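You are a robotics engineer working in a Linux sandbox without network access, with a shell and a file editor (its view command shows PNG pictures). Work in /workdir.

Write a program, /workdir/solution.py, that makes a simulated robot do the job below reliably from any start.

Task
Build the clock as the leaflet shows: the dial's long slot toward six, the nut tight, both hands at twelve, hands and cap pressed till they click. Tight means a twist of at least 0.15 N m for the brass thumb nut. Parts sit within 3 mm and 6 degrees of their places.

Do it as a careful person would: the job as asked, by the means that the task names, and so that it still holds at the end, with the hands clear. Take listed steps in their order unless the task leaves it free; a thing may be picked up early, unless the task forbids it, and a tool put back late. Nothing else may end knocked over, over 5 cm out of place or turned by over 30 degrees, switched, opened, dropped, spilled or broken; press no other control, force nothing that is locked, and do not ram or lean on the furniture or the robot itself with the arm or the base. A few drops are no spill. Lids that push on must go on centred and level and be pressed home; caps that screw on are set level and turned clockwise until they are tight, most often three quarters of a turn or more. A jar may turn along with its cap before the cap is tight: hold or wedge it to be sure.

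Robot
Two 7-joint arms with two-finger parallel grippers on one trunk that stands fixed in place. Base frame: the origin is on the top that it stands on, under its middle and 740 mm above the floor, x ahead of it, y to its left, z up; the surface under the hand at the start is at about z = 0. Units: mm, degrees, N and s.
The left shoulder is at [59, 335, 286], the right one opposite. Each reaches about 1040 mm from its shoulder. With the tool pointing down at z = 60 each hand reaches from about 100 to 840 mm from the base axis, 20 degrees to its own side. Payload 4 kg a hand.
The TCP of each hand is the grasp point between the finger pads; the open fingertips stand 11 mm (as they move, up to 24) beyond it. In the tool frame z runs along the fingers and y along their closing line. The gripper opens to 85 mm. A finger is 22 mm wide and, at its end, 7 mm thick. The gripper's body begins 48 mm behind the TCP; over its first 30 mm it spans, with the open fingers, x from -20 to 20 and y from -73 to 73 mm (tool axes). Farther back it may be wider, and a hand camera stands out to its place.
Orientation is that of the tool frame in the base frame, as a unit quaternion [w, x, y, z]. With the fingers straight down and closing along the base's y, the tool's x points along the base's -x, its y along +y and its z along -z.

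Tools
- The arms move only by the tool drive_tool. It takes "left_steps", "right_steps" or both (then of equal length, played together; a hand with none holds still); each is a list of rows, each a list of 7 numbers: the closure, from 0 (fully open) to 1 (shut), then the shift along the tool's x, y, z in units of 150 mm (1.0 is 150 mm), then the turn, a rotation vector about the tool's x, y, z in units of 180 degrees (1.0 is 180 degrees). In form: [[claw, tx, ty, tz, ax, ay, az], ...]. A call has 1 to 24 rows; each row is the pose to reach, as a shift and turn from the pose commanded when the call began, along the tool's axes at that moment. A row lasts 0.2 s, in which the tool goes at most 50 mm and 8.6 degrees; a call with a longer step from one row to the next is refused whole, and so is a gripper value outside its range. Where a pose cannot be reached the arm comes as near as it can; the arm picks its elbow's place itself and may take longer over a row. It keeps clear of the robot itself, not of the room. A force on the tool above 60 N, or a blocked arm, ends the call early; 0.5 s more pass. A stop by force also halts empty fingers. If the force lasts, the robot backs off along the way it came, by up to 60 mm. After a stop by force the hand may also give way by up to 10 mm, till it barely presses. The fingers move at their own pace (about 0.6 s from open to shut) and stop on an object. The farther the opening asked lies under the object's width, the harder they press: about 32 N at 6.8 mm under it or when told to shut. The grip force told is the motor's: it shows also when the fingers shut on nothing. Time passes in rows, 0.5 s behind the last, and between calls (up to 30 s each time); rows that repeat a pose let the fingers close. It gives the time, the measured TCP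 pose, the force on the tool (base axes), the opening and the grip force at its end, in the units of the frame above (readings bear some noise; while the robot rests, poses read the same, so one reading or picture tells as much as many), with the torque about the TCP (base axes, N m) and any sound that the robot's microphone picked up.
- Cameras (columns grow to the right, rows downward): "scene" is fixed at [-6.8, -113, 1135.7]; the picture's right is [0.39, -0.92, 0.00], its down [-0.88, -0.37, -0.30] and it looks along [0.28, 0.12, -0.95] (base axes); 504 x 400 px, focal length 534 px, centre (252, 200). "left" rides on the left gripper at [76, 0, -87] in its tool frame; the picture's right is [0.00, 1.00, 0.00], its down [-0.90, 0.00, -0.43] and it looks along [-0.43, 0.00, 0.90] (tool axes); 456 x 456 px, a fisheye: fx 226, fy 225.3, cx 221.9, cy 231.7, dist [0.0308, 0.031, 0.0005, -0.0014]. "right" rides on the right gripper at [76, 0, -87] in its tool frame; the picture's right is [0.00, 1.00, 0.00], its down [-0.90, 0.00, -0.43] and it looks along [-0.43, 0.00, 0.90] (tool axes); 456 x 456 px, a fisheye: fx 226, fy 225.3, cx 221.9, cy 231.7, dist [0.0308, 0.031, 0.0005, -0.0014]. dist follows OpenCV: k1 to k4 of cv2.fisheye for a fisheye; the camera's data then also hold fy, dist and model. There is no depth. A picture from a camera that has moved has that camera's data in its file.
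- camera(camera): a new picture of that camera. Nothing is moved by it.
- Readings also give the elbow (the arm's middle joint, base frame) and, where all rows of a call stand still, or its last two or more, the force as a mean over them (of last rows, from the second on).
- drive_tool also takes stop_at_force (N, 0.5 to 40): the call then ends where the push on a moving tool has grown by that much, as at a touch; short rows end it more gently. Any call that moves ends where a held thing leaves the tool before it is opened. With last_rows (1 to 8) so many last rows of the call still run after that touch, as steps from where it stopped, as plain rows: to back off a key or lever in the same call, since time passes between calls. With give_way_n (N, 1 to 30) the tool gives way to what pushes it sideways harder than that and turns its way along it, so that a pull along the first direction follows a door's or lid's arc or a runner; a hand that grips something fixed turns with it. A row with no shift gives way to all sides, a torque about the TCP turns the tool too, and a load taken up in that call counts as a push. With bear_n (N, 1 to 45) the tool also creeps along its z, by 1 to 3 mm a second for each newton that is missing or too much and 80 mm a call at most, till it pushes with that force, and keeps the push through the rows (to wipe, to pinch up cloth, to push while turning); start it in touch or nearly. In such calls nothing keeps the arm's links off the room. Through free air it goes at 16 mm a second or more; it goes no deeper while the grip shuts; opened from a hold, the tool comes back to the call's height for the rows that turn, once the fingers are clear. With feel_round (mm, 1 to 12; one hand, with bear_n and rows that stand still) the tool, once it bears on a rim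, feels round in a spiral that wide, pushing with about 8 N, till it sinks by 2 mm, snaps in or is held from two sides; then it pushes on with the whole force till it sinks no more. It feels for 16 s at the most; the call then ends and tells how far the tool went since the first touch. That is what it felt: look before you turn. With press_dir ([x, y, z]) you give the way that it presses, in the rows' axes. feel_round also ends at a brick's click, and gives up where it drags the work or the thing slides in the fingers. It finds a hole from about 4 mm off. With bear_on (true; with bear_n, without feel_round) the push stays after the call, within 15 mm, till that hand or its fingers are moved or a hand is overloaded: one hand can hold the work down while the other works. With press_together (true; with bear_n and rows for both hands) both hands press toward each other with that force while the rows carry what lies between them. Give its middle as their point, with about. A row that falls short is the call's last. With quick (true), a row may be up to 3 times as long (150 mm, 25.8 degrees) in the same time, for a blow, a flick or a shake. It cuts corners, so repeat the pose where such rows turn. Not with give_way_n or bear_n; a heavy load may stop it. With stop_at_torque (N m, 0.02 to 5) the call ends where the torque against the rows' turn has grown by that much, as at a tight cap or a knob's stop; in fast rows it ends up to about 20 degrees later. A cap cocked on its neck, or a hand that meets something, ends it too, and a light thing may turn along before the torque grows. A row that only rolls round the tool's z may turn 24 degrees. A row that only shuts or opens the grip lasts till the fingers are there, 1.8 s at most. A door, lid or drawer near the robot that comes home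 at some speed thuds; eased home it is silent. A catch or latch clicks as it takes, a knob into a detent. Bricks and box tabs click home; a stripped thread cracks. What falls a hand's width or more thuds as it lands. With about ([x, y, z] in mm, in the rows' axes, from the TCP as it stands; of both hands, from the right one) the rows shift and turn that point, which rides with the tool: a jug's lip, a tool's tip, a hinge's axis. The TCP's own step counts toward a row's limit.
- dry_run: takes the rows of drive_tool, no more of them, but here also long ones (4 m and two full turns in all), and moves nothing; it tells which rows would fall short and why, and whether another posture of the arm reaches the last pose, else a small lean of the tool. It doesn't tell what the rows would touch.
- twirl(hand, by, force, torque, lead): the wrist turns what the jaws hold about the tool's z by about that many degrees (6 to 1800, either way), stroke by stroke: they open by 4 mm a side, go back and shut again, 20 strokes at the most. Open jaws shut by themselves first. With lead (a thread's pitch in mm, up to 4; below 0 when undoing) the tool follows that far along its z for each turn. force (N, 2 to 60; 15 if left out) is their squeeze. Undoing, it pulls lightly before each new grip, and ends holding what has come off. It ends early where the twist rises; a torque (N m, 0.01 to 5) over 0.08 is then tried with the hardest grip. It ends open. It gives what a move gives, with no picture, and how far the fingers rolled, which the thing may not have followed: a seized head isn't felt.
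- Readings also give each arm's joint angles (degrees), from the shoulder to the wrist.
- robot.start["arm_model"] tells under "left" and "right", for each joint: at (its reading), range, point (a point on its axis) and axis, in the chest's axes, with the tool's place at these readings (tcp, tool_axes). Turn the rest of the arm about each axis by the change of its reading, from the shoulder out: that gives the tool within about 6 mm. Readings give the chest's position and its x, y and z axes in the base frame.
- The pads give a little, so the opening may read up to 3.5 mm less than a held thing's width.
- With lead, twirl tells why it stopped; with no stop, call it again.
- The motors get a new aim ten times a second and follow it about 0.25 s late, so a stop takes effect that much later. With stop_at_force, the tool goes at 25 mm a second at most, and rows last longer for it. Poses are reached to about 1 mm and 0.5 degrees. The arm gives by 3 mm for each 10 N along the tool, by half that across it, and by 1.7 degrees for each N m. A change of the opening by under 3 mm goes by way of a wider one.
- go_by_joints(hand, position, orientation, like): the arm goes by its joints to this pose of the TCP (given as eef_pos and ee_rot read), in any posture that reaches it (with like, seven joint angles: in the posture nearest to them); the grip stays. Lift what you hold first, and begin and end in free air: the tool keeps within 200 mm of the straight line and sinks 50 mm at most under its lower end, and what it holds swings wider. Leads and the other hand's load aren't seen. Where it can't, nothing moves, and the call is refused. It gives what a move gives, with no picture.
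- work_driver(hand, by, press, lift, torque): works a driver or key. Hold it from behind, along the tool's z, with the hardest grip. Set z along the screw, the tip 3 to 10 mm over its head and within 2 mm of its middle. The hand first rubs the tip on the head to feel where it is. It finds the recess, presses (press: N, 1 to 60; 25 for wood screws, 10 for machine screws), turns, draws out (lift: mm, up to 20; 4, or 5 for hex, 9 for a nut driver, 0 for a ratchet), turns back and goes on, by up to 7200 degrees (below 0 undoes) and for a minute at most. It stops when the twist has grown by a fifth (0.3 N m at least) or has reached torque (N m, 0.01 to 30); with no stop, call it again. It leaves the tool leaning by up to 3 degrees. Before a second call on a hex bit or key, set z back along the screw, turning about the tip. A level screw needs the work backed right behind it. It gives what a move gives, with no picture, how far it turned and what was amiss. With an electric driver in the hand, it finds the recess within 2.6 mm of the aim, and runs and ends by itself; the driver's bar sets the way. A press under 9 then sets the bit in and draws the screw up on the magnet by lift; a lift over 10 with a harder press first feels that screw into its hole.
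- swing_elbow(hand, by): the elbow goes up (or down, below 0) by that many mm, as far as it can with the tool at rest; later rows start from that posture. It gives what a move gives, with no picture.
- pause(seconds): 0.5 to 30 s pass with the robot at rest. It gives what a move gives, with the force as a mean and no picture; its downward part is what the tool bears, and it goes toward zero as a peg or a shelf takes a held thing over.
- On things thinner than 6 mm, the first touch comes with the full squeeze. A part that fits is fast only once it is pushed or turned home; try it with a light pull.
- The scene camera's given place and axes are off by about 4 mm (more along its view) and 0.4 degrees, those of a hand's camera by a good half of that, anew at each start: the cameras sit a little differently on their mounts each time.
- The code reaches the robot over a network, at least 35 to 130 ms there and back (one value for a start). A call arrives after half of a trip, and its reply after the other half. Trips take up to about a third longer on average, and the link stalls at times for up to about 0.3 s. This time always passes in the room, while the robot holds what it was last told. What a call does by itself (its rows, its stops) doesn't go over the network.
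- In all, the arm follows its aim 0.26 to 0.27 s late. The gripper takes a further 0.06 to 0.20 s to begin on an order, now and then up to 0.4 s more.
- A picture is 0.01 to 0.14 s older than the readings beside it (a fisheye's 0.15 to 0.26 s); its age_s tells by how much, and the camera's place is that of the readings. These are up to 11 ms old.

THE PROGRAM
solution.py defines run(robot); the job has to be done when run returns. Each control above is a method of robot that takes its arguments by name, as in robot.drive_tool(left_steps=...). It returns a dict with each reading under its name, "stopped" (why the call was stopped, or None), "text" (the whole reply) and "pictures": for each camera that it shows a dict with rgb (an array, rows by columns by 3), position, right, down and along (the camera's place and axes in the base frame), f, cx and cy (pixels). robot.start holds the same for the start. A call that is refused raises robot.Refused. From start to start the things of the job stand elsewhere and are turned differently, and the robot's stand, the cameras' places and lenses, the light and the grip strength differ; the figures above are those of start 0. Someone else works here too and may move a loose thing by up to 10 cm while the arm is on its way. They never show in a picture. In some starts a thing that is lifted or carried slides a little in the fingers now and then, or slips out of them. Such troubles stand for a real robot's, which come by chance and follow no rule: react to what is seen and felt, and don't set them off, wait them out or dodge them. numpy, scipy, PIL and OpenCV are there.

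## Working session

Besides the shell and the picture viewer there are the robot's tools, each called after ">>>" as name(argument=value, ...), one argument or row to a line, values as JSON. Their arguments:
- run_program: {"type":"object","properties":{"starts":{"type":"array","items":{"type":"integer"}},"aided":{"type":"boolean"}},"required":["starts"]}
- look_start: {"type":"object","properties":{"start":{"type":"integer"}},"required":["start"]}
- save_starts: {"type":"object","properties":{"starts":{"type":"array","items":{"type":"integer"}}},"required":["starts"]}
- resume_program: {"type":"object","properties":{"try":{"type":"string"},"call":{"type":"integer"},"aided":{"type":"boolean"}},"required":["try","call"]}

Start 0 reads:
time: 0.0
left_eef_pos: [476.7, 260.9, 256.9]
left_ee_rot: [0.001, 0.0, 1.0, 0.0]
left_contact_force: [0.2, -0.2, 0.1]
left_ft_torque: [-0.05, -0.01, 0.01]
left_gripper_width: 85.4
left_finger_force: 0.1
left_joint angles: [-12.6, 21.1, -30.4, 93.2, 11.4, 68.7, 159.7]
left_elbow: [201.5, 370.5, 677.9]
right_eef_pos: [446.9, -108.3, 322.5]
right_ee_rot: [0.0, 0.0, 1.0, 0.0]
right_contact_force: [0.3, -0.4, 0.2]
right_ft_torque: [-0.02, 0.03, 0.0]
right_gripper_width: 85.1
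right_finger_force: 0.1
right_joint angles: [9.5, 21.6, -30.0, 79.9, 10.7, 81.3, 140.6]
right_elbow: [213.5, -310.6, 674.2]
chest position: [-0.1, -0.1, 285.9]
chest axes: [[1.0, 0.0, 0.0], [0.0, 1.0, 0.0], [0.0, 0.0, 1.0]]
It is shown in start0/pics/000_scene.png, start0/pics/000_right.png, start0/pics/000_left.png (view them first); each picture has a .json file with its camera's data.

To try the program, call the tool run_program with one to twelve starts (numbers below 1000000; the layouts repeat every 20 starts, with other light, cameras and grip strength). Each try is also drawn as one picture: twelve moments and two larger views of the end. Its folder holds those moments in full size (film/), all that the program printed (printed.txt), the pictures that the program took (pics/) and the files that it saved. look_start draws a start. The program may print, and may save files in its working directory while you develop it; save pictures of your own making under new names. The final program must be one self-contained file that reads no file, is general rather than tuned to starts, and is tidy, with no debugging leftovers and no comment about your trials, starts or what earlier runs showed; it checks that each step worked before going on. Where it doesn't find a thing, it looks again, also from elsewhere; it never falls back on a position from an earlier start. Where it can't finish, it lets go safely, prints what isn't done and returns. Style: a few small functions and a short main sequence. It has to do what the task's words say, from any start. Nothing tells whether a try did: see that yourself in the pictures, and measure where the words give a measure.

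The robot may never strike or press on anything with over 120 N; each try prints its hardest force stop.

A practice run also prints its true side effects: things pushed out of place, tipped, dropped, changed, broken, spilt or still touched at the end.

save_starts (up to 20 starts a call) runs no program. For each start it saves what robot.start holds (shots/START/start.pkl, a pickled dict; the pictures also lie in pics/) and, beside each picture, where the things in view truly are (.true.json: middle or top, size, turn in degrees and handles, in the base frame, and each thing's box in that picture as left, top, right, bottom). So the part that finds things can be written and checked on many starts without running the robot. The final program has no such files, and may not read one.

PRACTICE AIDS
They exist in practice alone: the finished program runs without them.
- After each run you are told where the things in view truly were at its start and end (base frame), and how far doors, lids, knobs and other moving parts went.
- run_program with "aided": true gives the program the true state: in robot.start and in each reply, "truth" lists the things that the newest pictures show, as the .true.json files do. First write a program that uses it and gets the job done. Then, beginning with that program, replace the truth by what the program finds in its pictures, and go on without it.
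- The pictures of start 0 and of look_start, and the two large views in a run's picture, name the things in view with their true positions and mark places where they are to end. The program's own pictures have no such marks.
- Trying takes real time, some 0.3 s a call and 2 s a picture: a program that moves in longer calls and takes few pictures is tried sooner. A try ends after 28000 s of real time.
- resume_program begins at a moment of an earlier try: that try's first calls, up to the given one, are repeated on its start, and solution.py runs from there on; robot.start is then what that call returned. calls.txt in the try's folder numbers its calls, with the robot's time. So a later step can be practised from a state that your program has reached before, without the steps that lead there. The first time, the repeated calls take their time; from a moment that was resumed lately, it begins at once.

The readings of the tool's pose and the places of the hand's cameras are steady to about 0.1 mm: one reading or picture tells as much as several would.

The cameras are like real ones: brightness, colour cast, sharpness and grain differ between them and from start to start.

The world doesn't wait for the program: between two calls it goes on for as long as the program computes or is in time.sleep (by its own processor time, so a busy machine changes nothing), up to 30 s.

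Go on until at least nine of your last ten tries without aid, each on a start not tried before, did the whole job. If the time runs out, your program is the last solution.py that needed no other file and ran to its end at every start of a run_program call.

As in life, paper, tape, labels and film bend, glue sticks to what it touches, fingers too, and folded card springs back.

```bash
cd /workdir; ls -laR . | head -50; cat start0/pics/*.json; nproc; python3 --version
```

```text
.:
total 16
drwxr-xr-x  4 agent agent 4096 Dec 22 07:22 .
drwxr-xr-x 22 root  root  4096 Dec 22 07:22 ..
drwxr-xr-x  2 agent agent 4096 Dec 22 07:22 pics
drwxr-xr-x  3 agent agent 4096 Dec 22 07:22 start0

./pics:
total 8
drwxr-xr-x 2 agent agent 4096 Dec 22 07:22 .
drwxr-xr-x 4 agent agent 4096 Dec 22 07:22 ..

./start0:
total 12
drwxr-xr-x 3 agent agent 4096 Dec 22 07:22 .
drwxr-xr-x 4 agent agent 4096 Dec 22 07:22 ..
drwxr-xr-x 2 agent agent 4096 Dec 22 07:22 pics

./start0/pics:
total 896
drwxr-xr-x 2 agent agent   4096 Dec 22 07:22 .
drwxr-xr-x 3 agent agent   4096 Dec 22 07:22 ..
-rw-r--r-- 1 agent agent    269 Jan  1  1970 000_left.json
-rw-r--r-- 1 agent agent 290038 Jan  1  1970 000_left.png
-rw-r--r-- 1 agent agent    270 Jan  1  1970 000_right.json
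-rw-r--r-- 1 agent agent 298482 Jan  1  1970 000_right.png
-rw-r--r-- 1 agent agent    194 Jan  1  1970 000_scene.json
-rw-r--r-- 1 agent agent 306592 Jan  1  1970 000_scene.png
{"position": [401.3, 260.3, 344.7], "right": [0.0006, 1.0, -0.0001], "down": [0.9021, -0.0005, 0.4315], "along": [0.4315, -0.0003, -0.9021], "f": 226.0, "cx": 221.9, "cy": 231.7, "fy": 225.3, "dist": [0.0308, 0.031, 0.0005, -0.0014], "model": "fisheye", "age_s": 0.177}{"position": [370.4, -108.5, 409.2], "right": [0.0009, 1.0, -0.0008], "down": [0.9027, -0.0005, 0.4303], "along": [0.4303, -0.0011, -0.9027], "f": 226.0, "cx": 221.9, "cy": 231.7, "fy": 225.3, "dist": [0.0308, 0.031, 0.0005, -0.0014], "model": "fisheye", "age_s": 0.215}{"position": [-6.8, -113.0, 1135.7], "right": [0.3933, -0.9194, 0.0], "down": [-0.8762, -0.3749, -0.3028], "along": [0.2784, 0.1191, -0.953], "f": 534.0, "cx": 252.0, "cy": 200.0, "age_s": 0.03}2
Python 3.13.15
```

View /workdir/start0/pics/000_scene.png

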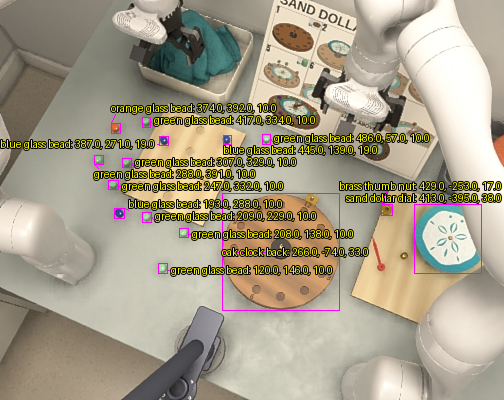

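View /workdir/start0/pics/000_right.png

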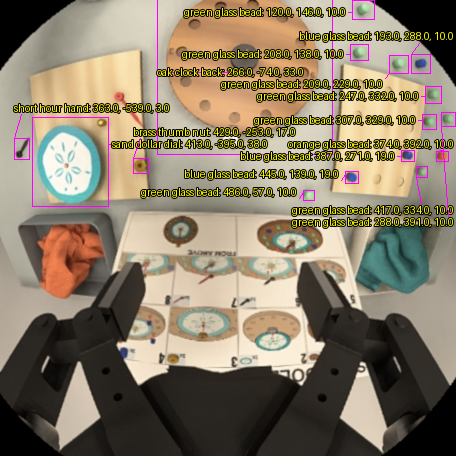

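View /workdir/start0/pics/000_left.png

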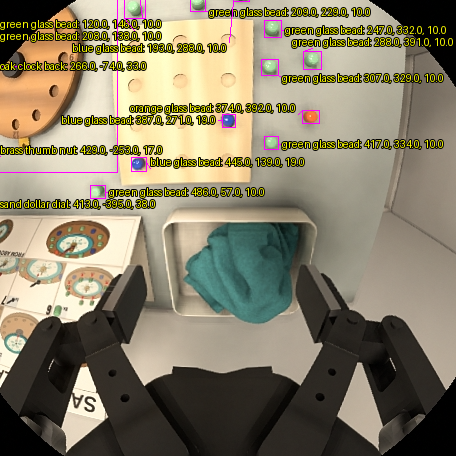

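>>> save_starts(
  starts=[0,1,2,3,4,5,6,7,8,9,10,11,12,13,14,15,16,17,18,19],
)

```text
shots/0: start.pkl, pics/000_scene.true.json, pics/000_right.true.json, pics/000_left.true.json
shots/1: start.pkl, pics/000_scene.true.json, pics/000_right.true.json, pics/000_left.true.json
shots/2: start.pkl, pics/000_scene.true.json, pics/000_right.true.json, pics/000_left.true.json
shots/3: start.pkl, pics/000_scene.true.json, pics/000_right.true.json, pics/000_left.true.json
shots/4: start.pkl, pics/000_scene.true.json, pics/000_right.true.json, pics/000_left.true.json
shots/5: start.pkl, pics/000_scene.true.json, pics/000_right.true.json, pics/000_left.true.json
shots/6: start.pkl, pics/000_scene.true.json, pics/000_right.true.json, pics/000_left.true.json
shots/7: start.pkl, pics/000_scene.true.json, pics/000_right.true.json, pics/000_left.true.json
shots/8: start.pkl, pics/000_scene.true.json, pics/000_right.true.json, pics/000_left.true.json
shots/9: start.pkl, pics/000_scene.true.json, pics/000_right.true.json, pics/000_left.true.json
shots/10: start.pkl, pics/000_scene.true.json, pics/000_right.true.json, pics/000_left.true.json
shots/11: start.pkl, pics/000_scene.true.json, pics/000_right.true.json, pics/000_left.true.json
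shots/12: start.pkl, pics/000_scene.true.json, pics/000_right.true.json, pics/000_left.true.json
shots/13: start.pkl, pics/000_scene.true.json, pics/000_right.true.json, pics/000_left.true.json
shots/14: start.pkl, pics/000_scene.true.json, pics/000_right.true.json, pics/000_left.true.json
shots/15: start.pkl, pics/000_scene.true.json, pics/000_right.true.json, pics/000_left.true.json
shots/16: start.pkl, pics/000_scene.true.json, pics/000_right.true.json, pics/000_left.true.json
shots/17: start.pkl, pics/000_scene.true.json, pics/000_right.true.json, pics/000_left.true.json
shots/18: start.pkl, pics/000_scene.true.json, pics/000_right.true.json, pics/000_left.true.json
shots/19: start.pkl, pics/000_scene.true.json, pics/000_right.true.json, pics/000_left.true.json
```

```bash
cd /workdir; ls shots/0 shots/0/pics; cat shots/0/pics/000_scene.true.json; echo; cat shots/0/pics/000_right.true.json; python3 -c "
import pickle
s=pickle.load(open('shots/0/start.pkl','rb'))
for k,v in s.items():
    if k=='pictures':
        for c,p in v.items(): print(c,{a:(b if a!='rgb' else b.shape) for a,b in p.items()})
    else: print(k,':',v)
"
```

```text
shots/0:
pics
start.pkl

shots/0/pics:
000_left.json
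000_left.png
000_left.true.json
000_right.json
000_right.png
000_right.true.json
000_scene.json
000_scene.png
000_scene.true.json
{"time_s": 0.0, "things": [{"name": "oak clock back", "centre": [266.0, -74.0, 33.0], "size": [250.0, 275.0, 67.0], "yaw": -98.0, "tilt": 0, "foot_top_z": [0.0, 67.0], "box": [222, 193, 339, 310]}, {"name": "orange glass bead", "centre": [374.0, 392.0, 10.0], "size": [18.0, 18.0, 19.0], "yaw": -69.0, "tilt": 0, "foot_top_z": [0.0, 19.0], "box": [111, 123, 120, 133]}, {"name": "green glass bead", "centre": [417.0, 334.0, 10.0], "size": [18.0, 18.0, 19.0], "yaw": 152.0, "tilt": 0, "foot_top_z": [0.0, 19.0], "box": [142, 117, 150, 127]}, {"name": "green glass bead", "centre": [120.0, 146.0, 10.0], "size": [18.0, 18.0, 19.0], "yaw": 112.0, "tilt": 0, "foot_top_z": [0.0, 19.0], "box": [158, 263, 167, 273]}, {"name": "blue glass bead", "centre": [445.0, 139.0, 19.0], "size": [18.0, 18.0, 19.0], "yaw": -90.0, "tilt": 0, "foot_top_z": [9.0, 28.0], "box": [223, 135, 231, 144]}, {"name": "green glass bead", "centre": [209.0, 229.0, 10.0], "size": [18.0, 18.0, 19.0], "yaw": 162.0, "tilt": 0, "foot_top_z": [0.0, 19.0], "box": [142, 212, 151, 222]}, {"name": "green glass bead", "centre": [486.0, 57.0, 10.0], "size": [18.0, 18.0, 19.0], "yaw": 160.0, "tilt": 0, "foot_top_z": [0.0, 19.0], "box": [262, 134, 270, 144]}, {"name": "blue glass bead", "centre": [387.0, 271.0, 19.0], "size": [18.0, 18.0, 19.0], "yaw": -90.0, "tilt": 0, "foot_top_z": [9.0, 28.0], "box": [159, 136, 168, 145]}, {"name": "green glass bead", "centre": [208.0, 138.0, 10.0], "size": [18.0, 18.0, 19.0], "yaw": 48.0, "tilt": 0, "foot_top_z": [0.0, 19.0], "box": [179, 228, 188, 237]}, {"name": "green glass bead", "centre": [307.0, 329.0, 10.0], "size": [18.0, 18.0, 19.0], "yaw": -13.0, "tilt":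 0, "foot_top_z": [0.0, 19.0], "box": [122, 158, 131, 167]}, {"name": "blue glass bead", "centre": [193.0, 288.0, 10.0], "size": [18.0, 18.0, 19.0], "yaw": 42.0, "tilt": 0, "foot_top_z": [0.0, 19.0], "box": [114, 208, 124, 218]}, {"name": "green glass bead", "centre": [247.0, 332.0, 10.0], "size": [18.0, 18.0, 19.0], "yaw": 88.0, "tilt": 0, "foot_top_z": [0.0, 19.0], "box": [108, 180, 118, 189]}, {"name": "green glass bead", "centre": [288.0, 391.0, 10.0], "size": [18.0, 18.0, 19.0], "yaw": 4.0, "tilt": 0, "foot_top_z": [0.0, 19.0], "box": [94, 155, 103, 164]}, {"name": "sand dollar dial", "centre": [413.0, -395.0, 38.0], "size": [150.0, 150.0, 4.0], "yaw": -90.0, "tilt": 0, "foot_top_z": [36.0, 40.0], "box": [414, 204, 481, 273]}, {"name": "brass thumb nut", "centre": [429.0, -253.0, 17.0], "size": [24.0, 24.0, 9.0], "yaw": 113.0, "tilt": 0, "foot_top_z": [12.0, 21.0], "box": [381, 204, 392, 215]}, {"name": "short hour hand", "centre": [363.0, -539.0, 3.0], "size": [16.0, 58.0, 6.0], "yaw": 39.0, "tilt": 0, "foot_top_z": [0.0, 7.0]}]}
{"time_s": 0.0, "things": [{"name": "oak clock back", "centre": [266.0, -74.0, 33.0], "size": [250.0, 275.0, 67.0], "yaw": -98.0, "tilt": 0, "foot_top_z": [0.0, 67.0], "box": [157, -8, 332, 154]}, {"name": "orange glass bead", "centre": [374.0, 392.0, 10.0], "size": [18.0, 18.0, 19.0], "yaw": -69.0, "tilt": 0, "foot_top_z": [0.0, 19.0], "box": [436, 151, 448, 161]}, {"name": "green glass bead", "centre": [417.0, 334.0, 10.0], "size": [18.0, 18.0, 19.0], "yaw": 152.0, "tilt": 0, "foot_top_z": [0.0, 19.0], "box": [416, 166, 427, 177]}, {"name": "green glass bead", "centre": [120.0, 146.0, 10.0], "size": [18.0, 18.0, 19.0], "yaw": 112.0, "tilt": 0, "foot_top_z": [0.0, 19.0], "box": [352, 0, 374, 19]}, {"name": "blue glass bead", "centre": [445.0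, 139.0, 19.0], "size": [18.0, 18.0, 19.0], "yaw": -90.0, "tilt": 0, "foot_top_z": [9.0, 28.0], "box": [345, 171, 358, 183]}, {"name": "green glass bead", "centre": [209.0, 229.0, 10.0], "size": [18.0, 18.0, 19.0], "yaw": 162.0, "tilt": 0, "foot_top_z": [0.0, 19.0], "box": [389, 55, 408, 73]}, {"name": "green glass bead", "centre": [486.0, 57.0, 10.0], "size": [18.0, 18.0, 19.0], "yaw": 160.0, "tilt": 0, "foot_top_z": [0.0, 19.0], "box": [303, 190, 314, 200]}, {"name": "blue glass bead", "centre": [387.0, 271.0, 19.0], "size": [18.0, 18.0, 19.0], "yaw": -90.0, "tilt": 0, "foot_top_z": [9.0, 28.0], "box": [401, 150, 414, 161]}, {"name": "green glass bead", "centre": [208.0, 138.0, 10.0], "size": [18.0, 18.0, 19.0], "yaw": 48.0, "tilt": 0, "foot_top_z": [0.0, 19.0], "box": [350, 44, 368, 60]}, {"name": "green glass bead", "centre": [307.0, 329.0, 10.0], "size": [18.0, 18.0, 19.0], "yaw": -13.0, "tilt": 0, "foot_top_z": [0.0, 19.0], "box": [422, 114, 436, 129]}, {"name": "blue glass bead", "centre": [193.0, 288.0, 10.0], "size": [18.0, 18.0, 19.0], "yaw": 42.0, "tilt": 0, "foot_top_z": [0.0, 19.0], "box": [411, 54, 430, 73]}, {"name": "green glass bead", "centre": [247.0, 332.0, 10.0], "size": [18.0, 18.0, 19.0], "yaw": 88.0, "tilt": 0, "foot_top_z": [0.0, 19.0], "box": [425, 86, 441, 103]}, {"name": "green glass bead", "centre": [288.0, 391.0, 10.0], "size": [18.0, 18.0, 19.0], "yaw": 4.0, "tilt": 0, "foot_top_z": [0.0, 19.0], "box": [441, 112, 455, 126]}, {"name": "sand dollar dial", "centre": [413.0, -395.0, 38.0], "size": [150.0, 150.0, 4.0], "yaw": -90.0, "tilt": 0, "foot_top_z": [36.0, 40.0], "box": [32, 117, 108, 206]}, {"name": "brass thumb nut", "centre": [429.0, -253.0, 17.0], "size": [24.0, 24.0, 9.0], "yaw": 113.0, "tilt": 0, "foot_top_z": [12.0, 21.0], "box": [133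, 158, 148, 173]}, {"name": "short hour hand", "centre": [363.0, -539.0, 3.0], "size": [16.0, 58.0, 6.0], "yaw": 39.0, "tilt": 0, "foot_top_z": [0.0, 7.0], "box": [14, 138, 29, 159]}]}stopped : None
text : time: 0.0
left_eef_pos: [476.7, 260.9, 256.9]
left_ee_rot: [0.001, 0.0, 1.0, 0.0]
left_contact_force: [0.2, -0.2, 0.1]
left_ft_torque: [-0.05, -0.01, 0.01]
left_gripper_width: 85.4
left_finger_force: 0.1
left_joint angles: [-12.6, 21.1, -30.4, 93.2, 11.4, 68.7, 159.7]
left_elbow: [201.5, 370.5, 677.9]
right_eef_pos: [446.9, -108.3, 322.5]
right_ee_rot: [0.0, 0.0, 1.0, 0.0]
right_contact_force: [0.3, -0.4, 0.2]
right_ft_torque: [-0.02, 0.03, 0.0]
right_gripper_width: 85.1
right_finger_force: 0.1
right_joint angles: [9.5, 21.6, -30.0, 79.9, 10.7, 81.3, 140.6]
right_elbow: [213.5, -310.6, 674.2]
chest position: [-0.1, -0.1, 285.9]
chest axes: [[1.0, 0.0, 0.0], [0.0, 1.0, 0.0], [0.0, 0.0, 1.0]]
time : 0.0
left_eef_pos : [476.7, 260.9, 256.9]
left_ee_rot : [0.001, 0.0, 1.0, 0.0]
left_contact_force : [0.2, -0.2, 0.1]
left_ft_torque : [-0.05, -0.01, 0.01]
left_gripper_width : 85.4
left_finger_force : 0.1
left_joint angles : [-12.6, 21.1, -30.4, 93.2, 11.4, 68.7, 159.7]
left_elbow : [201.5, 370.5, 677.9]
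right_eef_pos : [446.9, -108.3, 322.5]
right_ee_rot : [0.0, 0.0, 1.0, 0.0]
right_contact_force : [0.3, -0.4, 0.2]
right_ft_torque : [-0.02, 0.03, 0.0]
right_gripper_width : 85.1
right_finger_force : 0.1
right_joint angles : [9.5, 21.6, -30.0, 79.9, 10.7, 81.3, 140.6]
right_elbow : [213.5, -310.6, 674.2]
chest position : [-0.1, -0.1, 285.9]
chest axes : [[1.0, 0.0, 0.0], [0.0, 1.0, 0.0], [0.0, 0.0, 1.0]]
scene {'position': array([  -6.8, -113. , 1135.7]), 'right': array([ 0.3933, -0.9194,  0.    ]), 'down': array([-0.8762, -0.3749, -0.3028]), 'along': array([ 0.2784,  0.1191, -0.953 ]), 'f': 534.0, 'cx': 252.0, 'cy': 200.0, 'age_s': 0.03, 'rgb': (400, 504, 3)}
right {'position': array([ 370.4, -108.5,  409.2]), 'right': array([ 9.e-04,  1.e+00, -8.e-04]), 'down': array([ 9.027e-01, -5.000e-04,  4.303e-01]), 'along': array([ 0.4303, -0.0011, -0.9027]), 'f': 226.0, 'cx': 221.9, 'cy': 231.7, 'fy': 225.3, 'dist': array([ 0.0308,  0.031 ,  0.0005, -0.0014]), 'model': 'fisheye', 'age_s': 0.215, 'rgb': (456, 456, 3)}
left {'position': array([401.3, 260.3, 344.7]), 'right': array([ 6.e-04,  1.e+00, -1.e-04]), 'down': array([ 9.021e-01, -5.000e-04,  4.315e-01]), 'along': array([ 4.315e-01, -3.000e-04, -9.021e-01]), 'f': 226.0, 'cx': 221.9, 'cy': 231.7, 'fy': 225.3, 'dist': array([ 0.0308,  0.031 ,  0.0005, -0.0014]), 'model': 'fisheye', 'age_s': 0.177, 'rgb': (456, 456, 3)}
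arm_model : {'left': {'at': [-12.59, 21.14, -30.44, 93.24, 11.36, 68.67, 159.66], 'range': [[-175.0, 175.0], [-126.0, 126.0], [-175.0, 175.0], [2.0, 145.0], [-175.0, 175.0], [-117.0, 117.0], [-175.0, 175.0]], 'point': [[60.0, 330.0, -128.3], [58.8, 335.2, 0.0], [131.5, 358.0, 196.3], [203.8, 368.5, 393.6], [384.2, 295.2, 319.1], [476.7, 260.8, 280.6], [476.8, 260.7, 113.2]], 'axis': [[0.0, 0.0, -1.0], [-0.218, 0.9759, 0.0], [0.352, 0.0786, 0.9327], [0.2732, 0.9445, -0.1827], [0.8739, -0.323, -0.3632], [0.347, 0.9379, 0.0009], [0.0009, 0.0006, -1.0]], 'slides': [False, False, False, False, False, False, False], 'tcp': [476.9, 260.8, -28.9], 'tool_axes': [[-1.0, -0.0005, -0.0009], [-0.0005, 1.0, 0.0006], [0.0009, 0.0006, -1.0]]}, 'right': {'at': [9.54, 21.6, -30.01, 79.94, 10.73, 81.3, 140.59], 'range': [[-175.0, 175.0], [-126.0, 126.0], [-175.0, 175.0], [2.0, 145.0], [-175.0, 175.0], [-117.0, 117.0], [-175.0, 175.0]], 'point': [[60.0, -330.0, -128.3], [60.9, -335.3, 0.0], [138.3, -328.8, 195.6], [210.8, -311.0, 392.4], [366.2, -175.2, 362.1], [446.9, -108.6, 346.0], [446.8, -108.4, 178.6]], 'axis': [[0.0, 0.0, 1.0], [-0.1657, 0.9862, 0.0], [-0.363, -0.061, -0.9298], [-0.6021, 0.7769, 0.1841], [-0.7637, -0.6276, 0.1513], [-0.6349, 0.7726, 0.0001], [0.0001, -0.0001, 1.0]], 'slides': [False, False, False, False, False, False, False], 'tcp': [446.8, -108.4, 36.5], 'tool_axes': [[-1.0, -0.0001, 0.0001], [-0.0001, 1.0, 0.0001], [-0.0001, 0.0001, -1.0]]}}
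```

```bash
cd /workdir; mkdir -p v; cat > mont.py <<'E'
import sys
from PIL import Image
def mont(files,out,cols,scale=1,crop=None):
    ims=[Image.open(f).convert('RGB') if isinstance(f,str) else f for f in files]
    if crop: ims=[i.crop(crop) for i in ims]
    ims=[i.resize((int(i.width*scale),int(i.height*scale)),Image.LANCZOS) for i in ims]
    w=max(i.width for i in ims);h=max(i.height for i in ims)
    M=Image.new('RGB',(w*cols,h*((len(ims)+cols-1)//cols)))
    for k,i in enumerate(ims): M.paste(i,(w*(k%cols),h*(k//cols)))
    M.save(out)
if __name__=='__main__':
    mont(sys.argv[4:],sys.argv[1],int(sys.argv[2]),float(sys.argv[3]))
E
python3 mont.py v/a.png 3 1.2 shots/{0,1,2,3,4,5}/pics/000_scene.png; python3 mont.py v/b.png 4 0.95 shots/{6,7,8,9,10,11,12,13,14,15,16,17,18,19}/pics/000_scene.png
```

```text
(no output)
```

View /workdir/v/a.png

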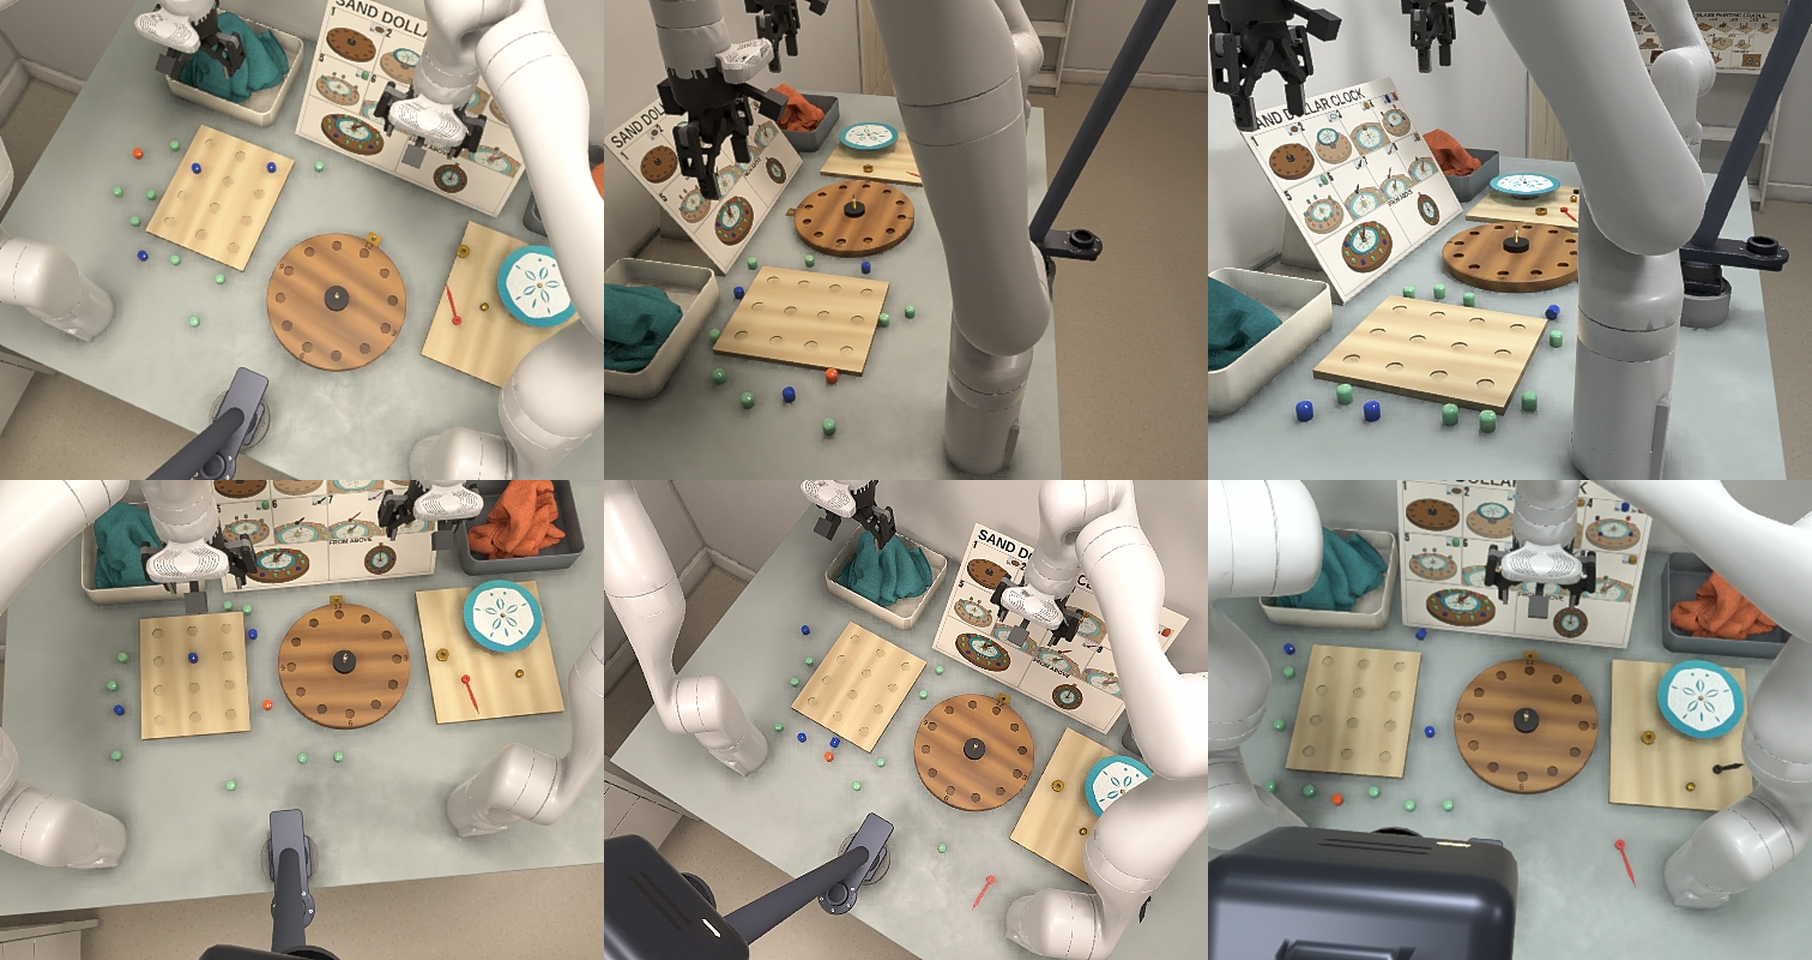

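View /workdir/v/b.png

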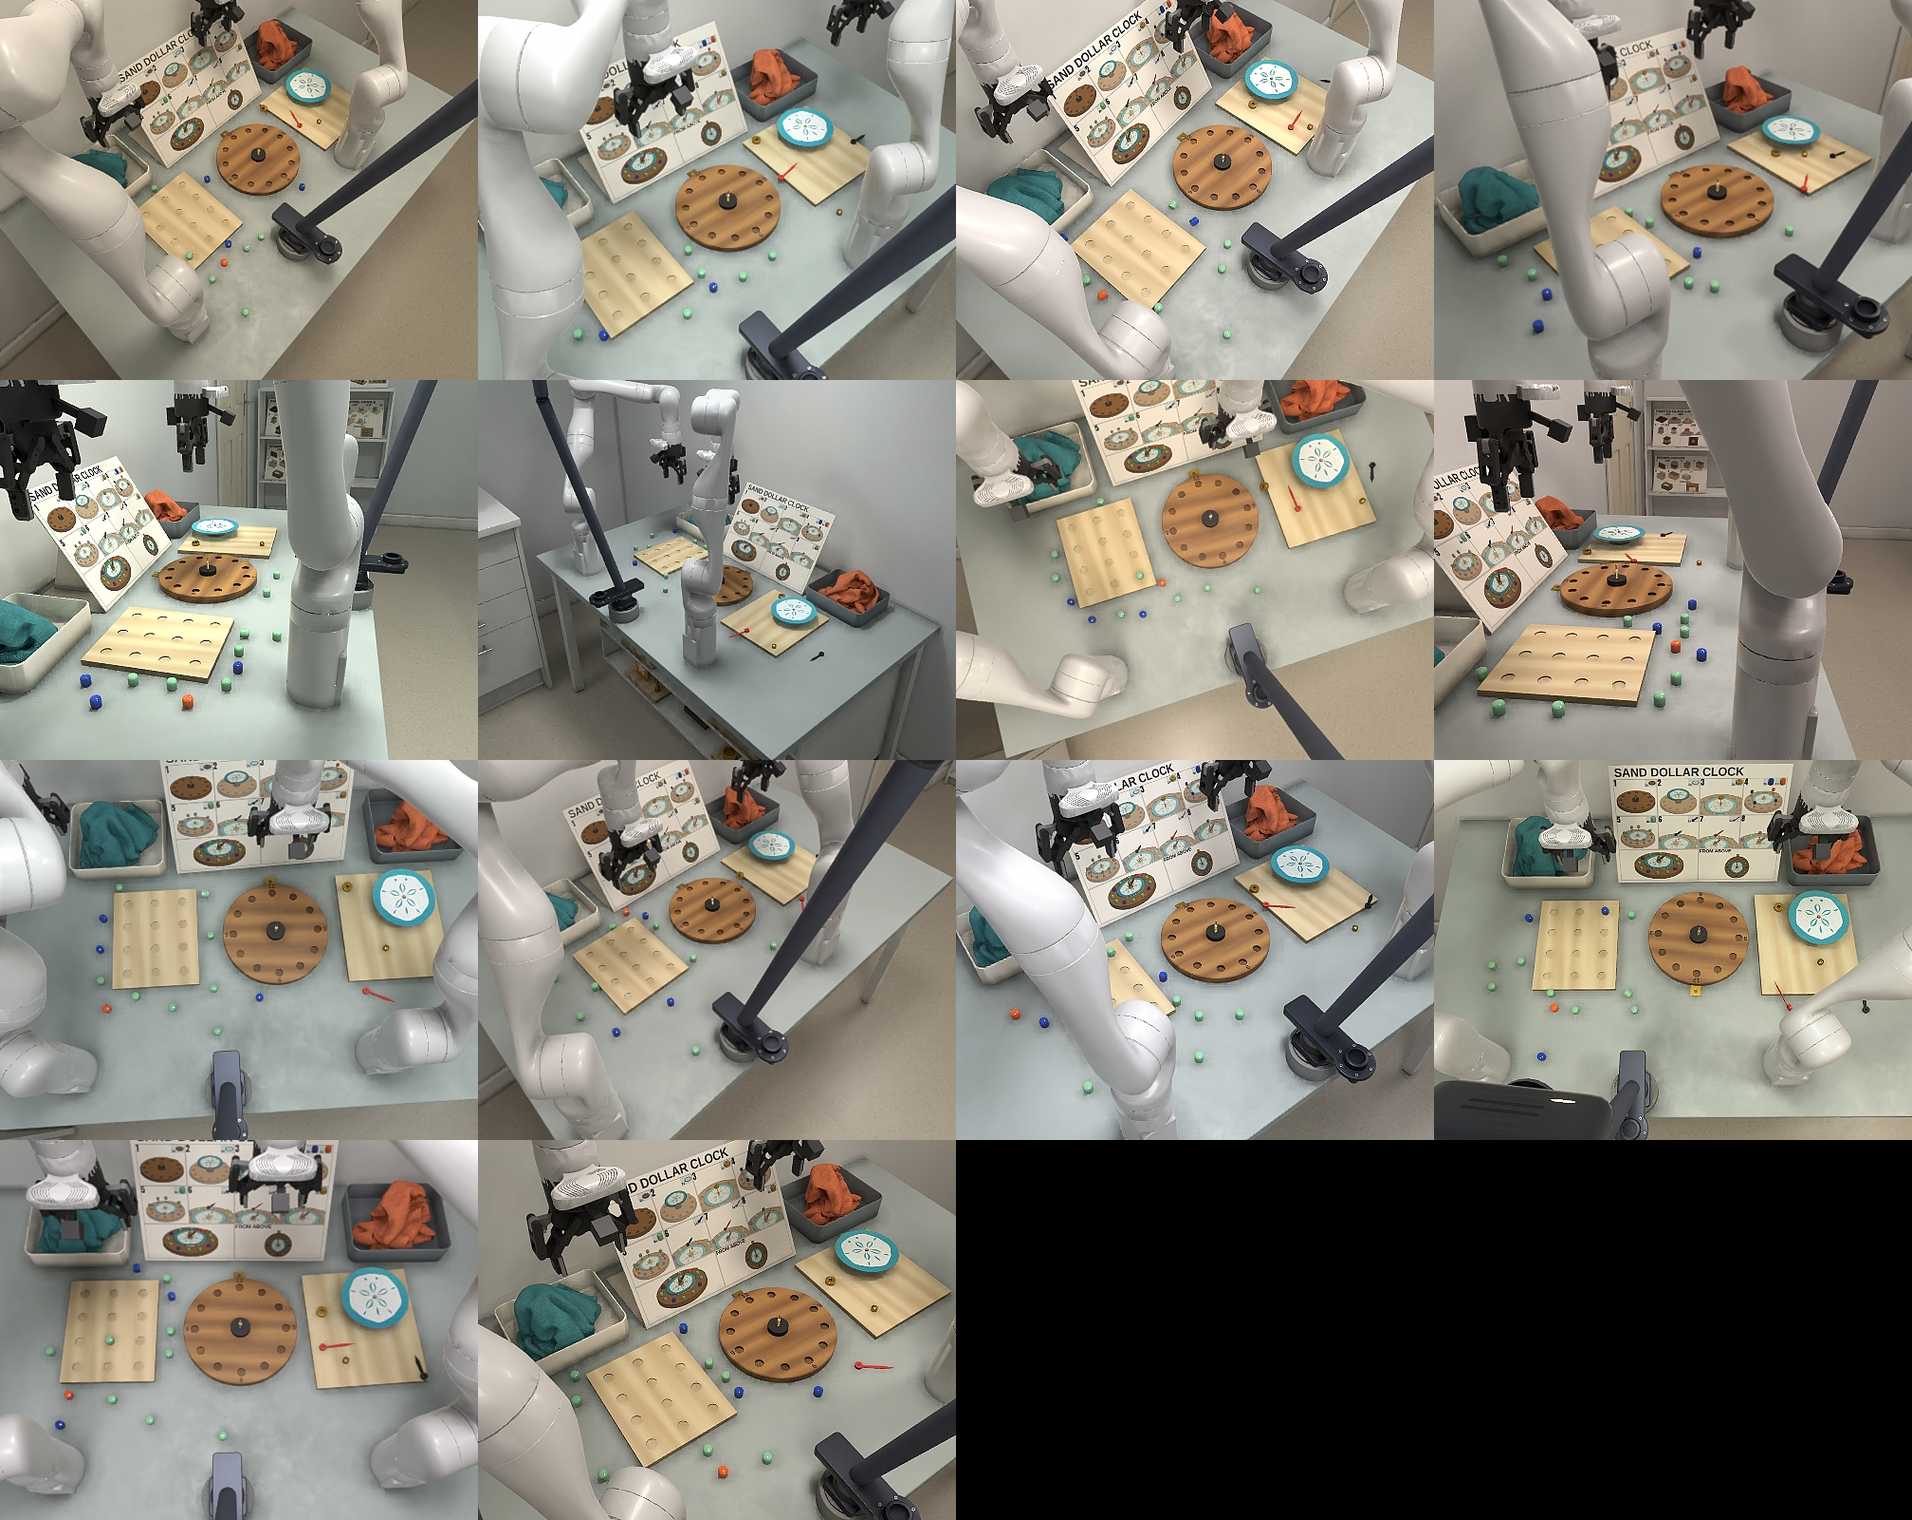

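```bash
cd /workdir; cat > tab.py <<'E'
import json,pickle,glob
for s in range(20):
    st=pickle.load(open(f'shots/{s}/start.pkl','rb'))
    T={}
    for f in glob.glob(f'shots/{s}/pics/*.true.json'):
        for t in json.load(open(f))['things']:
            T[(t['name'],tuple(t['centre']))]=t
    print('==',s,st['left_eef_pos'],st['right_eef_pos'],st['left_ee_rot'],st['right_ee_rot'],st['chest position'])
    b=[]
    for (n,c),t in sorted(T.items()):
        if 'bead' in n: b.append(f"{n[0]}{int(c[0])},{int(c[1])},{int(c[2])}"+(f"t{t['tilt']}" if t['tilt'] else ''))
        else: print('  ',n,[int(x) for x in c],t['size'],t['yaw'],t['tilt'],t['foot_top_z'],{k:v for k,v in t.items() if k not in('name','centre','size','yaw','tilt','foot_top_z','box')} or '')
    print('  ',len(b),' '.join(b))
E
python3 tab.py
```

```text
== 0 [476.7, 260.9, 256.9] [446.9, -108.3, 322.5] [0.001, 0.0, 1.0, 0.0] [0.0, 0.0, 1.0, 0.0] [-0.1, -0.1, 285.9]
   brass thumb nut [429, -253, 17] [24.0, 24.0, 9.0] 113.0 0 [12.0, 21.0] 
   oak clock back [266, -74, 33] [250.0, 275.0, 67.0] -98.0 0 [0.0, 67.0] 
   sand dollar dial [413, -395, 38] [150.0, 150.0, 4.0] -90.0 0 [36.0, 40.0] 
   short hour hand [363, -539, 3] [16.0, 58.0, 6.0] 39.0 0 [0.0, 7.0] 
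   12 b193,288,10 b387,271,19 b445,139,19 g120,146,10 g208,138,10 g209,229,10 g247,332,10 g288,391,10 g307,329,10 g417,334,10 g486,57,10 o374,392,10
== 1 [420.4, 185.9, 295.9] [497.3, -219.6, 302.8] [0.0, 0.0, 1.0, 0.0] [0.001, 0.0, 1.0, 0.001] [-0.1, 0.0, 285.8]
   brass thumb nut [368, -314, 17] [24.0, 24.0, 9.0] -153.0 0 [12.0, 21.0] 
   oak clock back [364, -130, 33] [250.0, 275.0, 67.0] -90.0 0 [0.0, 67.0] 
   sand dollar dial [395, -438, 38] [150.0, 150.0, 4.0] -92.0 0 [36.0, 40.0] 
   short hour hand [229, -595, 3] [16.0, 58.0, 6.0] -55.0 0 [0.0, 7.0] 
   12 b290,22,10 b332,310,10 b493,127,10 g189,117,10 g228,144,10 g260,349,10 g386,330,10 g398,23,10 g445,299,10 g487,228,10 g502,50,10 o281,268,10
== 2 [496.5, 221.4, 298.5] [489.0, -237.2, 301.8] [0.0, -0.001, 1.0, 0.0] [0.0, 0.0, 1.0, 0.0] [0.0, -0.0, 285.7]
   brass thumb nut [301, -296, 17] [24.0, 24.0, 9.0] -28.0 0 [12.0, 21.0] 
   oak clock back [281, -96, 33] [250.0, 275.0, 67.0] 95.0 0 [0.0, 67.0] 
   sand dollar dial [363, -395, 38] [150.0, 150.0, 4.0] -90.0 0 [36.0, 40.0] 
   short hour hand [239, -445, 15] [16.0, 58.0, 6.0] 93.0 0 [12.0, 19.0] 
   12 b187,78,9t90 b324,350,10 b395,371,10 g165,283,10 g167,146,10 g198,329,10 g240,331,10 g313,79,10 g365,68,10 g368,333,10 g406,87,10 o117,194,10
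== 3 [367.1, 82.7, 340.0] [481.7, -252.3, 246.8] [0.0, 0.0, 1.0, 0.0] [0.0, 0.0, 1.0, 0.0] [0.0, 0.1, 286.0]
   brass thumb nut [354, -319, 17] [24.0, 24.0, 9.0] 67.0 0 [12.0, 21.0] 
   oak clock back [364, -130, 33] [250.0, 275.0, 67.0] -90.0 0 [0.0, 67.0] 
   sand dollar dial [415, -437, 38] [150.0, 150.0, 4.0] -89.0 0 [36.0, 40.0] 
   short hour hand [140, -456, 3] [16.0, 58.0, 6.0] -47.0 0 [0.0, 7.0] 
   12 b298,297,10 b387,155,19 b430,39,10 g139,97,10 g175,-102,10 g178,-36,10 g211,302,10 g347,309,10 g402,289,10 g482,46,10 g493,83,10 o285,20,10
== 4 [464.7, 282.2, 297.9] [455.2, -65.2, 290.3] [0.0, 0.0, 1.0, 0.0] [0.0, 0.0, 1.0, 0.0] [0.1, -0.1, 285.9]
   brass thumb nut [323, -263, 17] [24.0, 24.0, 9.0] -112.0 0 [12.0, 21.0] 
   oak clock back [314, -80, 33] [250.0, 275.0, 67.0] -90.0 0 [0.0, 67.0] 
   sand dollar dial [370, -376, 38] [150.0, 150.0, 4.0] -90.0 0 [36.0, 40.0] 
   short hour hand [194, -511, 3] [16.0, 58.0, 6.0] 99.0 0 [0.0, 7.0] 
   12 b144,246,10 b169,180,9t90 b359,382,10 g95,-120,10 g115,91,10 g138,301,10 g182,75,10 g240,331,10 g299,330,10 g358,74,10 g427,73,10 o138,174,10
== 5 [428.0, 335.3, 274.3] [372.9, -51.8, 300.2] [0.001, 0.0, 1.0, 0.0] [0.0, 0.0, 1.0, 0.0] [-0.0, -0.1, 285.7]
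   brass thumb nut [292, -259, 17] [24.0, 24.0, 9.0] 22.0 0 [12.0, 21.0] 
   oak clock back [314, -46, 33] [250.0, 275.0, 67.0] -90.0 0 [0.0, 67.0] 
   sand dollar dial [363, -345, 38] [150.0, 150.0, 4.0] -90.0 0 [36.0, 40.0] 
   short hour hand [250, -396, 15] [16.0, 58.0, 6.0] -164.0 0 [12.0, 19.0] 
   12 b275,120,10 b417,398,10 b468,160,9t93 g141,136,10 g146,73,10 g152,307,10 g154,373,10 g159,198,10 g266,383,10 g362,442,10 g369,387,10 o141,257,10
== 6 [429.4, 164.4, 248.2] [499.3, -214.0, 263.3] [0.0, 0.0, 1.0, 0.0] [0.0, 0.0, 1.0, 0.0] [0.1, -0.2, 285.6]
   brass thumb nut [369, -288, 11] [24.0, 24.0, 9.0] 69.0 45 [-2.0, 25.0] 
   oak clock back [264, -130, 33] [250.0, 275.0, 67.0] -90.0 0 [0.0, 67.0] 
   sand dollar dial [313, -445, 38] [150.0, 150.0, 4.0] -90.0 0 [36.0, 40.0] 
   short hour hand [134, -567, 3] [16.0, 58.0, 6.0] -139.0 0 [0.0, 7.0] 
   12 b93,-144,10 b125,127,10 b310,25,10 g-27,224,10 g76,52,10 g82,102,10 g88,222,10 g169,298,10 g172,222,19 g347,292,10 g396,152,10 o97,171,10
== 7 [374.4, -35.5, 346.7] [429.7, -617.6, 258.2] [0.0, 0.0, 1.0, 0.0] [0.0, 0.0, 1.0, 0.0] [0.0, -0.1, 285.8]
   brass thumb nut [472, -376, 17] [24.0, 24.0, 9.0] -45.0 0 [12.0, 21.0] 
   oak clock back [364, -180, 33] [250.0, 275.0, 67.0] -90.0 0 [0.0, 67.0] 
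   sand dollar dial [413, -495, 38] [150.0, 150.0, 4.0] -90.0 0 [36.0, 40.0] 
   short hour hand [308, -595, 15] [16.0, 58.0, 6.0] 180.0 0 [12.0, 19.0] 
   12 b202,-20,10 b254,214,10 b362,289,10 g183,-169,10 g183,-85,10 g188,58,10 g245,-21,10 g286,252,10 g309,-32,10 g453,278,10 g494,242,10 o399,226,10
== 8 [517.6, 165.3, 254.4] [406.5, -215.0, 284.5] [0.0, 0.0, 1.0, 0.0] [0.0, 0.0, 1.0, 0.0] [0.1, -0.1, 285.8]
   brass thumb nut [307, -353, 17] [24.0, 24.0, 9.0] -4.0 0 [12.0, 21.0] 
   oak clock back [261, -144, 33] [250.0, 275.0, 67.0] -93.0 0 [0.0, 67.0] 
   sand dollar dial [313, -445, 38] [150.0, 150.0, 4.0] -90.0 0 [36.0, 40.0] 
   short hour hand [196, -580, 3] [16.0, 58.0, 6.0] -61.0 0 [0.0, 7.0] 
   12 b178,337,10 b202,21,9t93 b406,249,9t93 g-17,175,10 g79,72,10 g106,17,10 g129,226,10 g155,289,10 g270,20,9t90 g275,331,10 g289,283,10 o239,284,9t93
== 9 [441.0, 129.7, 291.7] [487.0, -241.3, 288.2] [0.0, 0.0, 1.0, 0.0] [0.001, 0.0, 1.0, 0.0] [0.2, 0.2, 285.9]
   brass thumb nut [383, -369, 17] [24.0, 24.0, 9.0] 38.0 0 [12.0, 21.0] 
   oak clock back [364, -130, 33] [250.0, 275.0, 67.0] -90.0 0 [0.0, 67.0] 
   sand dollar dial [410, -460, 38] [150.0, 150.0, 4.0] -93.0 0 [36.0, 40.0] 
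   short hour hand [279, -488, 15] [16.0, 58.0, 6.0] 171.0 0 [12.0, 19.0] 
   12 b254,22,10 b298,345,10 b351,298,10 g167,60,10 g176,-165,10 g205,90,10 g255,278,10 g386,34,10 g412,294,10 g442,46,10 g482,318,10 o197,205,10
== 10 [420.9, 435.7, 333.0] [374.7, -35.2, 294.7] [0.0, 0.0, 1.0, 0.0] [0.0, 0.0, 1.0, 0.0] [0.1, 0.1, 285.9]
   brass thumb nut [450, -232, 17] [24.0, 24.0, 9.0] -170.0 0 [12.0, 21.0] 
   oak clock back [364, -30, 33] [250.0, 275.0, 67.0] -90.0 0 [0.0, 67.0] 
   sand dollar dial [418, -337, 38] [150.0, 150.0, 4.0] -87.0 0 [36.0, 40.0] 
   short hour hand [170, -414, 3] [16.0, 58.0, 6.0] -165.0 0 [0.0, 7.0] 
   12 b194,312,10 b396,446,10 b440,402,10 g142,197,10 g183,-80,10 g191,22,10 g203,360,10 g204,263,10 g206,202,9t90 g293,380,10 g362,383,10 o253,413,10
== 11 [449.8, 305.6, 276.3] [369.3, -71.1, 345.5] [0.001, -0.001, 1.0, 0.0] [0.0, 0.0, 1.0, 0.0] [-0.0, -0.0, 285.7]
   brass thumb nut [462, -287, 17] [24.0, 24.0, 9.0] -55.0 0 [12.0, 21.0] 
   oak clock back [364, -80, 33] [250.0, 275.0, 67.0] -90.0 0 [0.0, 67.0] 
   sand dollar dial [408, -387, 38] [150.0, 150.0, 4.0] -88.0 0 [36.0, 40.0] 
   short hour hand [320, -562, 3] [16.0, 58.0, 6.0] 86.0 0 [0.0, 7.0] 
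   12 b119,248,10 b207,248,10 b490,365,10 g185,20,10 g243,94,10 g277,347,10 g323,317,10 g364,70,10 g389,392,10 g494,230,10 g496,162,10 o402,68,10
== 12 [436.9, 323.5, 304.4] [448.6, -101.2, 244.8] [0.001, 0.0, 1.0, 0.0] [0.0, 0.0, 1.0, 0.0] [-0.2, -0.1, 285.7]
   brass thumb nut [400, -189, 12] [24.0, 24.0, 9.0] -172.0 50 [-2.0, 26.0] 
   oak clock back [367, -25, 33] [250.0, 275.0, 67.0] -90.0 0 [0.0, 67.0] 
   sand dollar dial [413, -345, 38] [150.0, 150.0, 4.0] -90.0 0 [36.0, 40.0] 
   short hour hand [351, -478, 3] [16.0, 58.0, 6.0] 68.0 0 [0.0, 7.0] 
   12 b176,210,10 b202,335,10 b261,374,10 g147,-83,10 g188,116,10 g190,36,10 g193,262,10 g271,189,19 g331,395,10 g392,381,10 g492,232,10 o237,141,10
== 13 [445.2, 115.4, 269.1] [421.5, -343.6, 268.6] [0.0, 0.0, 1.0, 0.0] [0.001, 0.0, 1.0, 0.0] [0.0, -0.1, 285.6]
   brass thumb nut [478, -335, 17] [24.0, 24.0, 9.0] -3.0 0 [12.0, 21.0] 
   oak clock back [364, -130, 33] [250.0, 275.0, 67.0] -90.0 0 [0.0, 67.0] 
   sand dollar dial [413, -445, 38] [150.0, 150.0, 4.0] -90.0 0 [36.0, 40.0] 
   short hour hand [283, -528, 15] [16.0, 58.0, 6.0] 148.0 0 [12.0, 19.0] 
   12 b151,121,10 b178,-65,10 b237,41,10 g185,49,10 g187,191,10 g189,-3,10 g206,244,10 g297,21,10 g344,281,10 g428,287,10 g491,213,10 o196,101,10
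== 14 [488.8, 331.9, 287.1] [438.8, -137.5, 290.3] [0.0, 0.0, 1.0, 0.0] [0.0, 0.0, 1.0, 0.0] [0.1, -0.1, 285.7]
   brass thumb nut [459, -316, 17] [24.0, 24.0, 9.0] 9.0 0 [12.0, 21.0] 
   oak clock back [364, -130, 33] [250.0, 275.0, 67.0] -90.0 0 [0.0, 67.0] 
   sand dollar dial [414, -441, 38] [150.0, 150.0, 4.0] -90.0 0 [36.0, 40.0] 
   short hour hand [85, -480, 3] [16.0, 58.0, 6.0] 54.0 0 [0.0, 7.0] 
   12 b198,-81,10 b336,287,10 b414,281,10 g127,18,10 g187,118,10 g218,201,10 g226,23,10 g259,282,10 g355,25,10 g465,32,9t90 g492,242,10 o193,267,10
== 15 [375.9, -20.3, 245.5] [430.3, -456.0, 249.3] [0.0, -0.001, 1.0, 0.0] [0.0, 0.0, 1.0, 0.001] [-0.1, 0.0, 285.7]
   brass thumb nut [400, -389, 12] [24.0, 24.0, 9.0] -172.0 52 [-2.0, 26.0] 
   oak clock back [364, -230, 33] [250.0, 275.0, 67.0] -90.0 0 [0.0, 67.0] 
   sand dollar dial [413, -545, 38] [150.0, 150.0, 4.0] -90.0 0 [36.0, 40.0] 
   short hour hand [293, -656, 10] [16.0, 58.0, 6.0] -178.0 14 [0.0, 20.0] 
   12 b190,54,10 b212,197,10 b463,-73,10 g52,93,10 g139,-259,10 g254,-74,10 g303,236,10 g352,165,10 g412,-72,10 g445,227,10 g490,20,10 o513,-40,9t93
== 16 [404.8, 218.5, 315.8] [441.5, -128.6, 293.1] [0.0, 0.0, 1.0, 0.0] [0.0, 0.0, 1.0, 0.0] [0.1, 0.2, 285.7]
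   brass thumb nut [425, -206, 17] [24.0, 24.0, 9.0] 101.0 0 [12.0, 21.0] 
   oak clock back [364, -30, 33] [250.0, 275.0, 67.0] -90.0 0 [0.0, 67.0] 
   sand dollar dial [413, -345, 38] [150.0, 150.0, 4.0] -90.0 0 [36.0, 40.0] 
   short hour hand [231, -412, 15] [16.0, 58.0, 6.0] -149.0 0 [12.0, 19.0] 
   12 b190,325,10 b326,129,10 b365,388,10 g122,179,10 g154,55,10 g161,224,10 g187,381,10 g199,124,10 g256,141,10 g447,190,19 g470,129,10 o418,428,10
== 17 [448.2, 102.9, 249.9] [426.6, -337.2, 317.0] [0.0, 0.0, 1.0, 0.0] [0.001, 0.0, 1.0, 0.0] [-0.1, 0.1, 285.9]
   brass thumb nut [453, -354, 17] [24.0, 24.0, 9.0] -155.0 0 [12.0, 21.0] 
   oak clock back [360, -146, 33] [250.0, 275.0, 67.0] 86.0 0 [0.0, 67.0] 
   sand dollar dial [413, -445, 38] [150.0, 150.0, 4.0] -90.0 0 [36.0, 40.0] 
   short hour hand [207, -539, 3] [16.0, 58.0, 6.0] -92.0 0 [0.0, 7.0] 
   12 b79,216,10 b431,285,10 b445,89,19 g187,8,10 g188,147,10 g227,24,9t93 g229,209,10 g246,353,10 g300,360,10 g311,290,10 g437,22,10 o193,198,10
== 18 [410.8, 206.4, 341.6] [451.9, -83.8, 342.1] [0.0, -0.001, 1.0, 0.0] [0.0, 0.0, 1.0, 0.0] [0.0, -0.0, 285.8]
   brass thumb nut [391, -212, 17] [24.0, 24.0, 9.0] -166.0 0 [12.0, 21.0] 
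   oak clock back [364, -30, 33] [250.0, 275.0, 67.0] -90.0 0 [0.0, 67.0] 
   sand dollar dial [414, -328, 38] [150.0, 150.0, 4.0] -87.0 0 [36.0, 40.0] 
   short hour hand [259, -414, 15] [16.0, 58.0, 6.0] -77.0 0 [12.0, 19.0] 
   12 b148,344,10 b438,125,10 b512,209,9t90 g121,10,10 g155,160,10 g200,240,10 g299,126,10 g308,384,10 g329,255,19 g352,124,10 g482,137,10 o211,333,10
== 19 [410.9, 206.3, 351.5] [497.7, -219.1, 276.8] [0.0, 0.0, 1.0, 0.0] [0.001, 0.0, 1.0, 0.0] [0.1, 0.1, 285.8]
   brass thumb nut [399, -323, 17] [24.0, 24.0, 9.0] 12.0 0 [12.0, 21.0] 
   oak clock back [364, -130, 33] [250.0, 275.0, 67.0] -90.0 0 [0.0, 67.0] 
   sand dollar dial [413, -445, 38] [150.0, 150.0, 4.0] -90.0 0 [36.0, 40.0] 
   short hour hand [169, -515, 3] [16.0, 58.0, 6.0] 45.0 0 [0.0, 7.0] 
   12 b189,-104,10 b274,26,10 b473,29,10 g133,65,10 g205,144,10 g237,280,10 g267,320,10 g318,26,10 g365,35,10 g432,296,10 g488,274,10 o156,144,10
```

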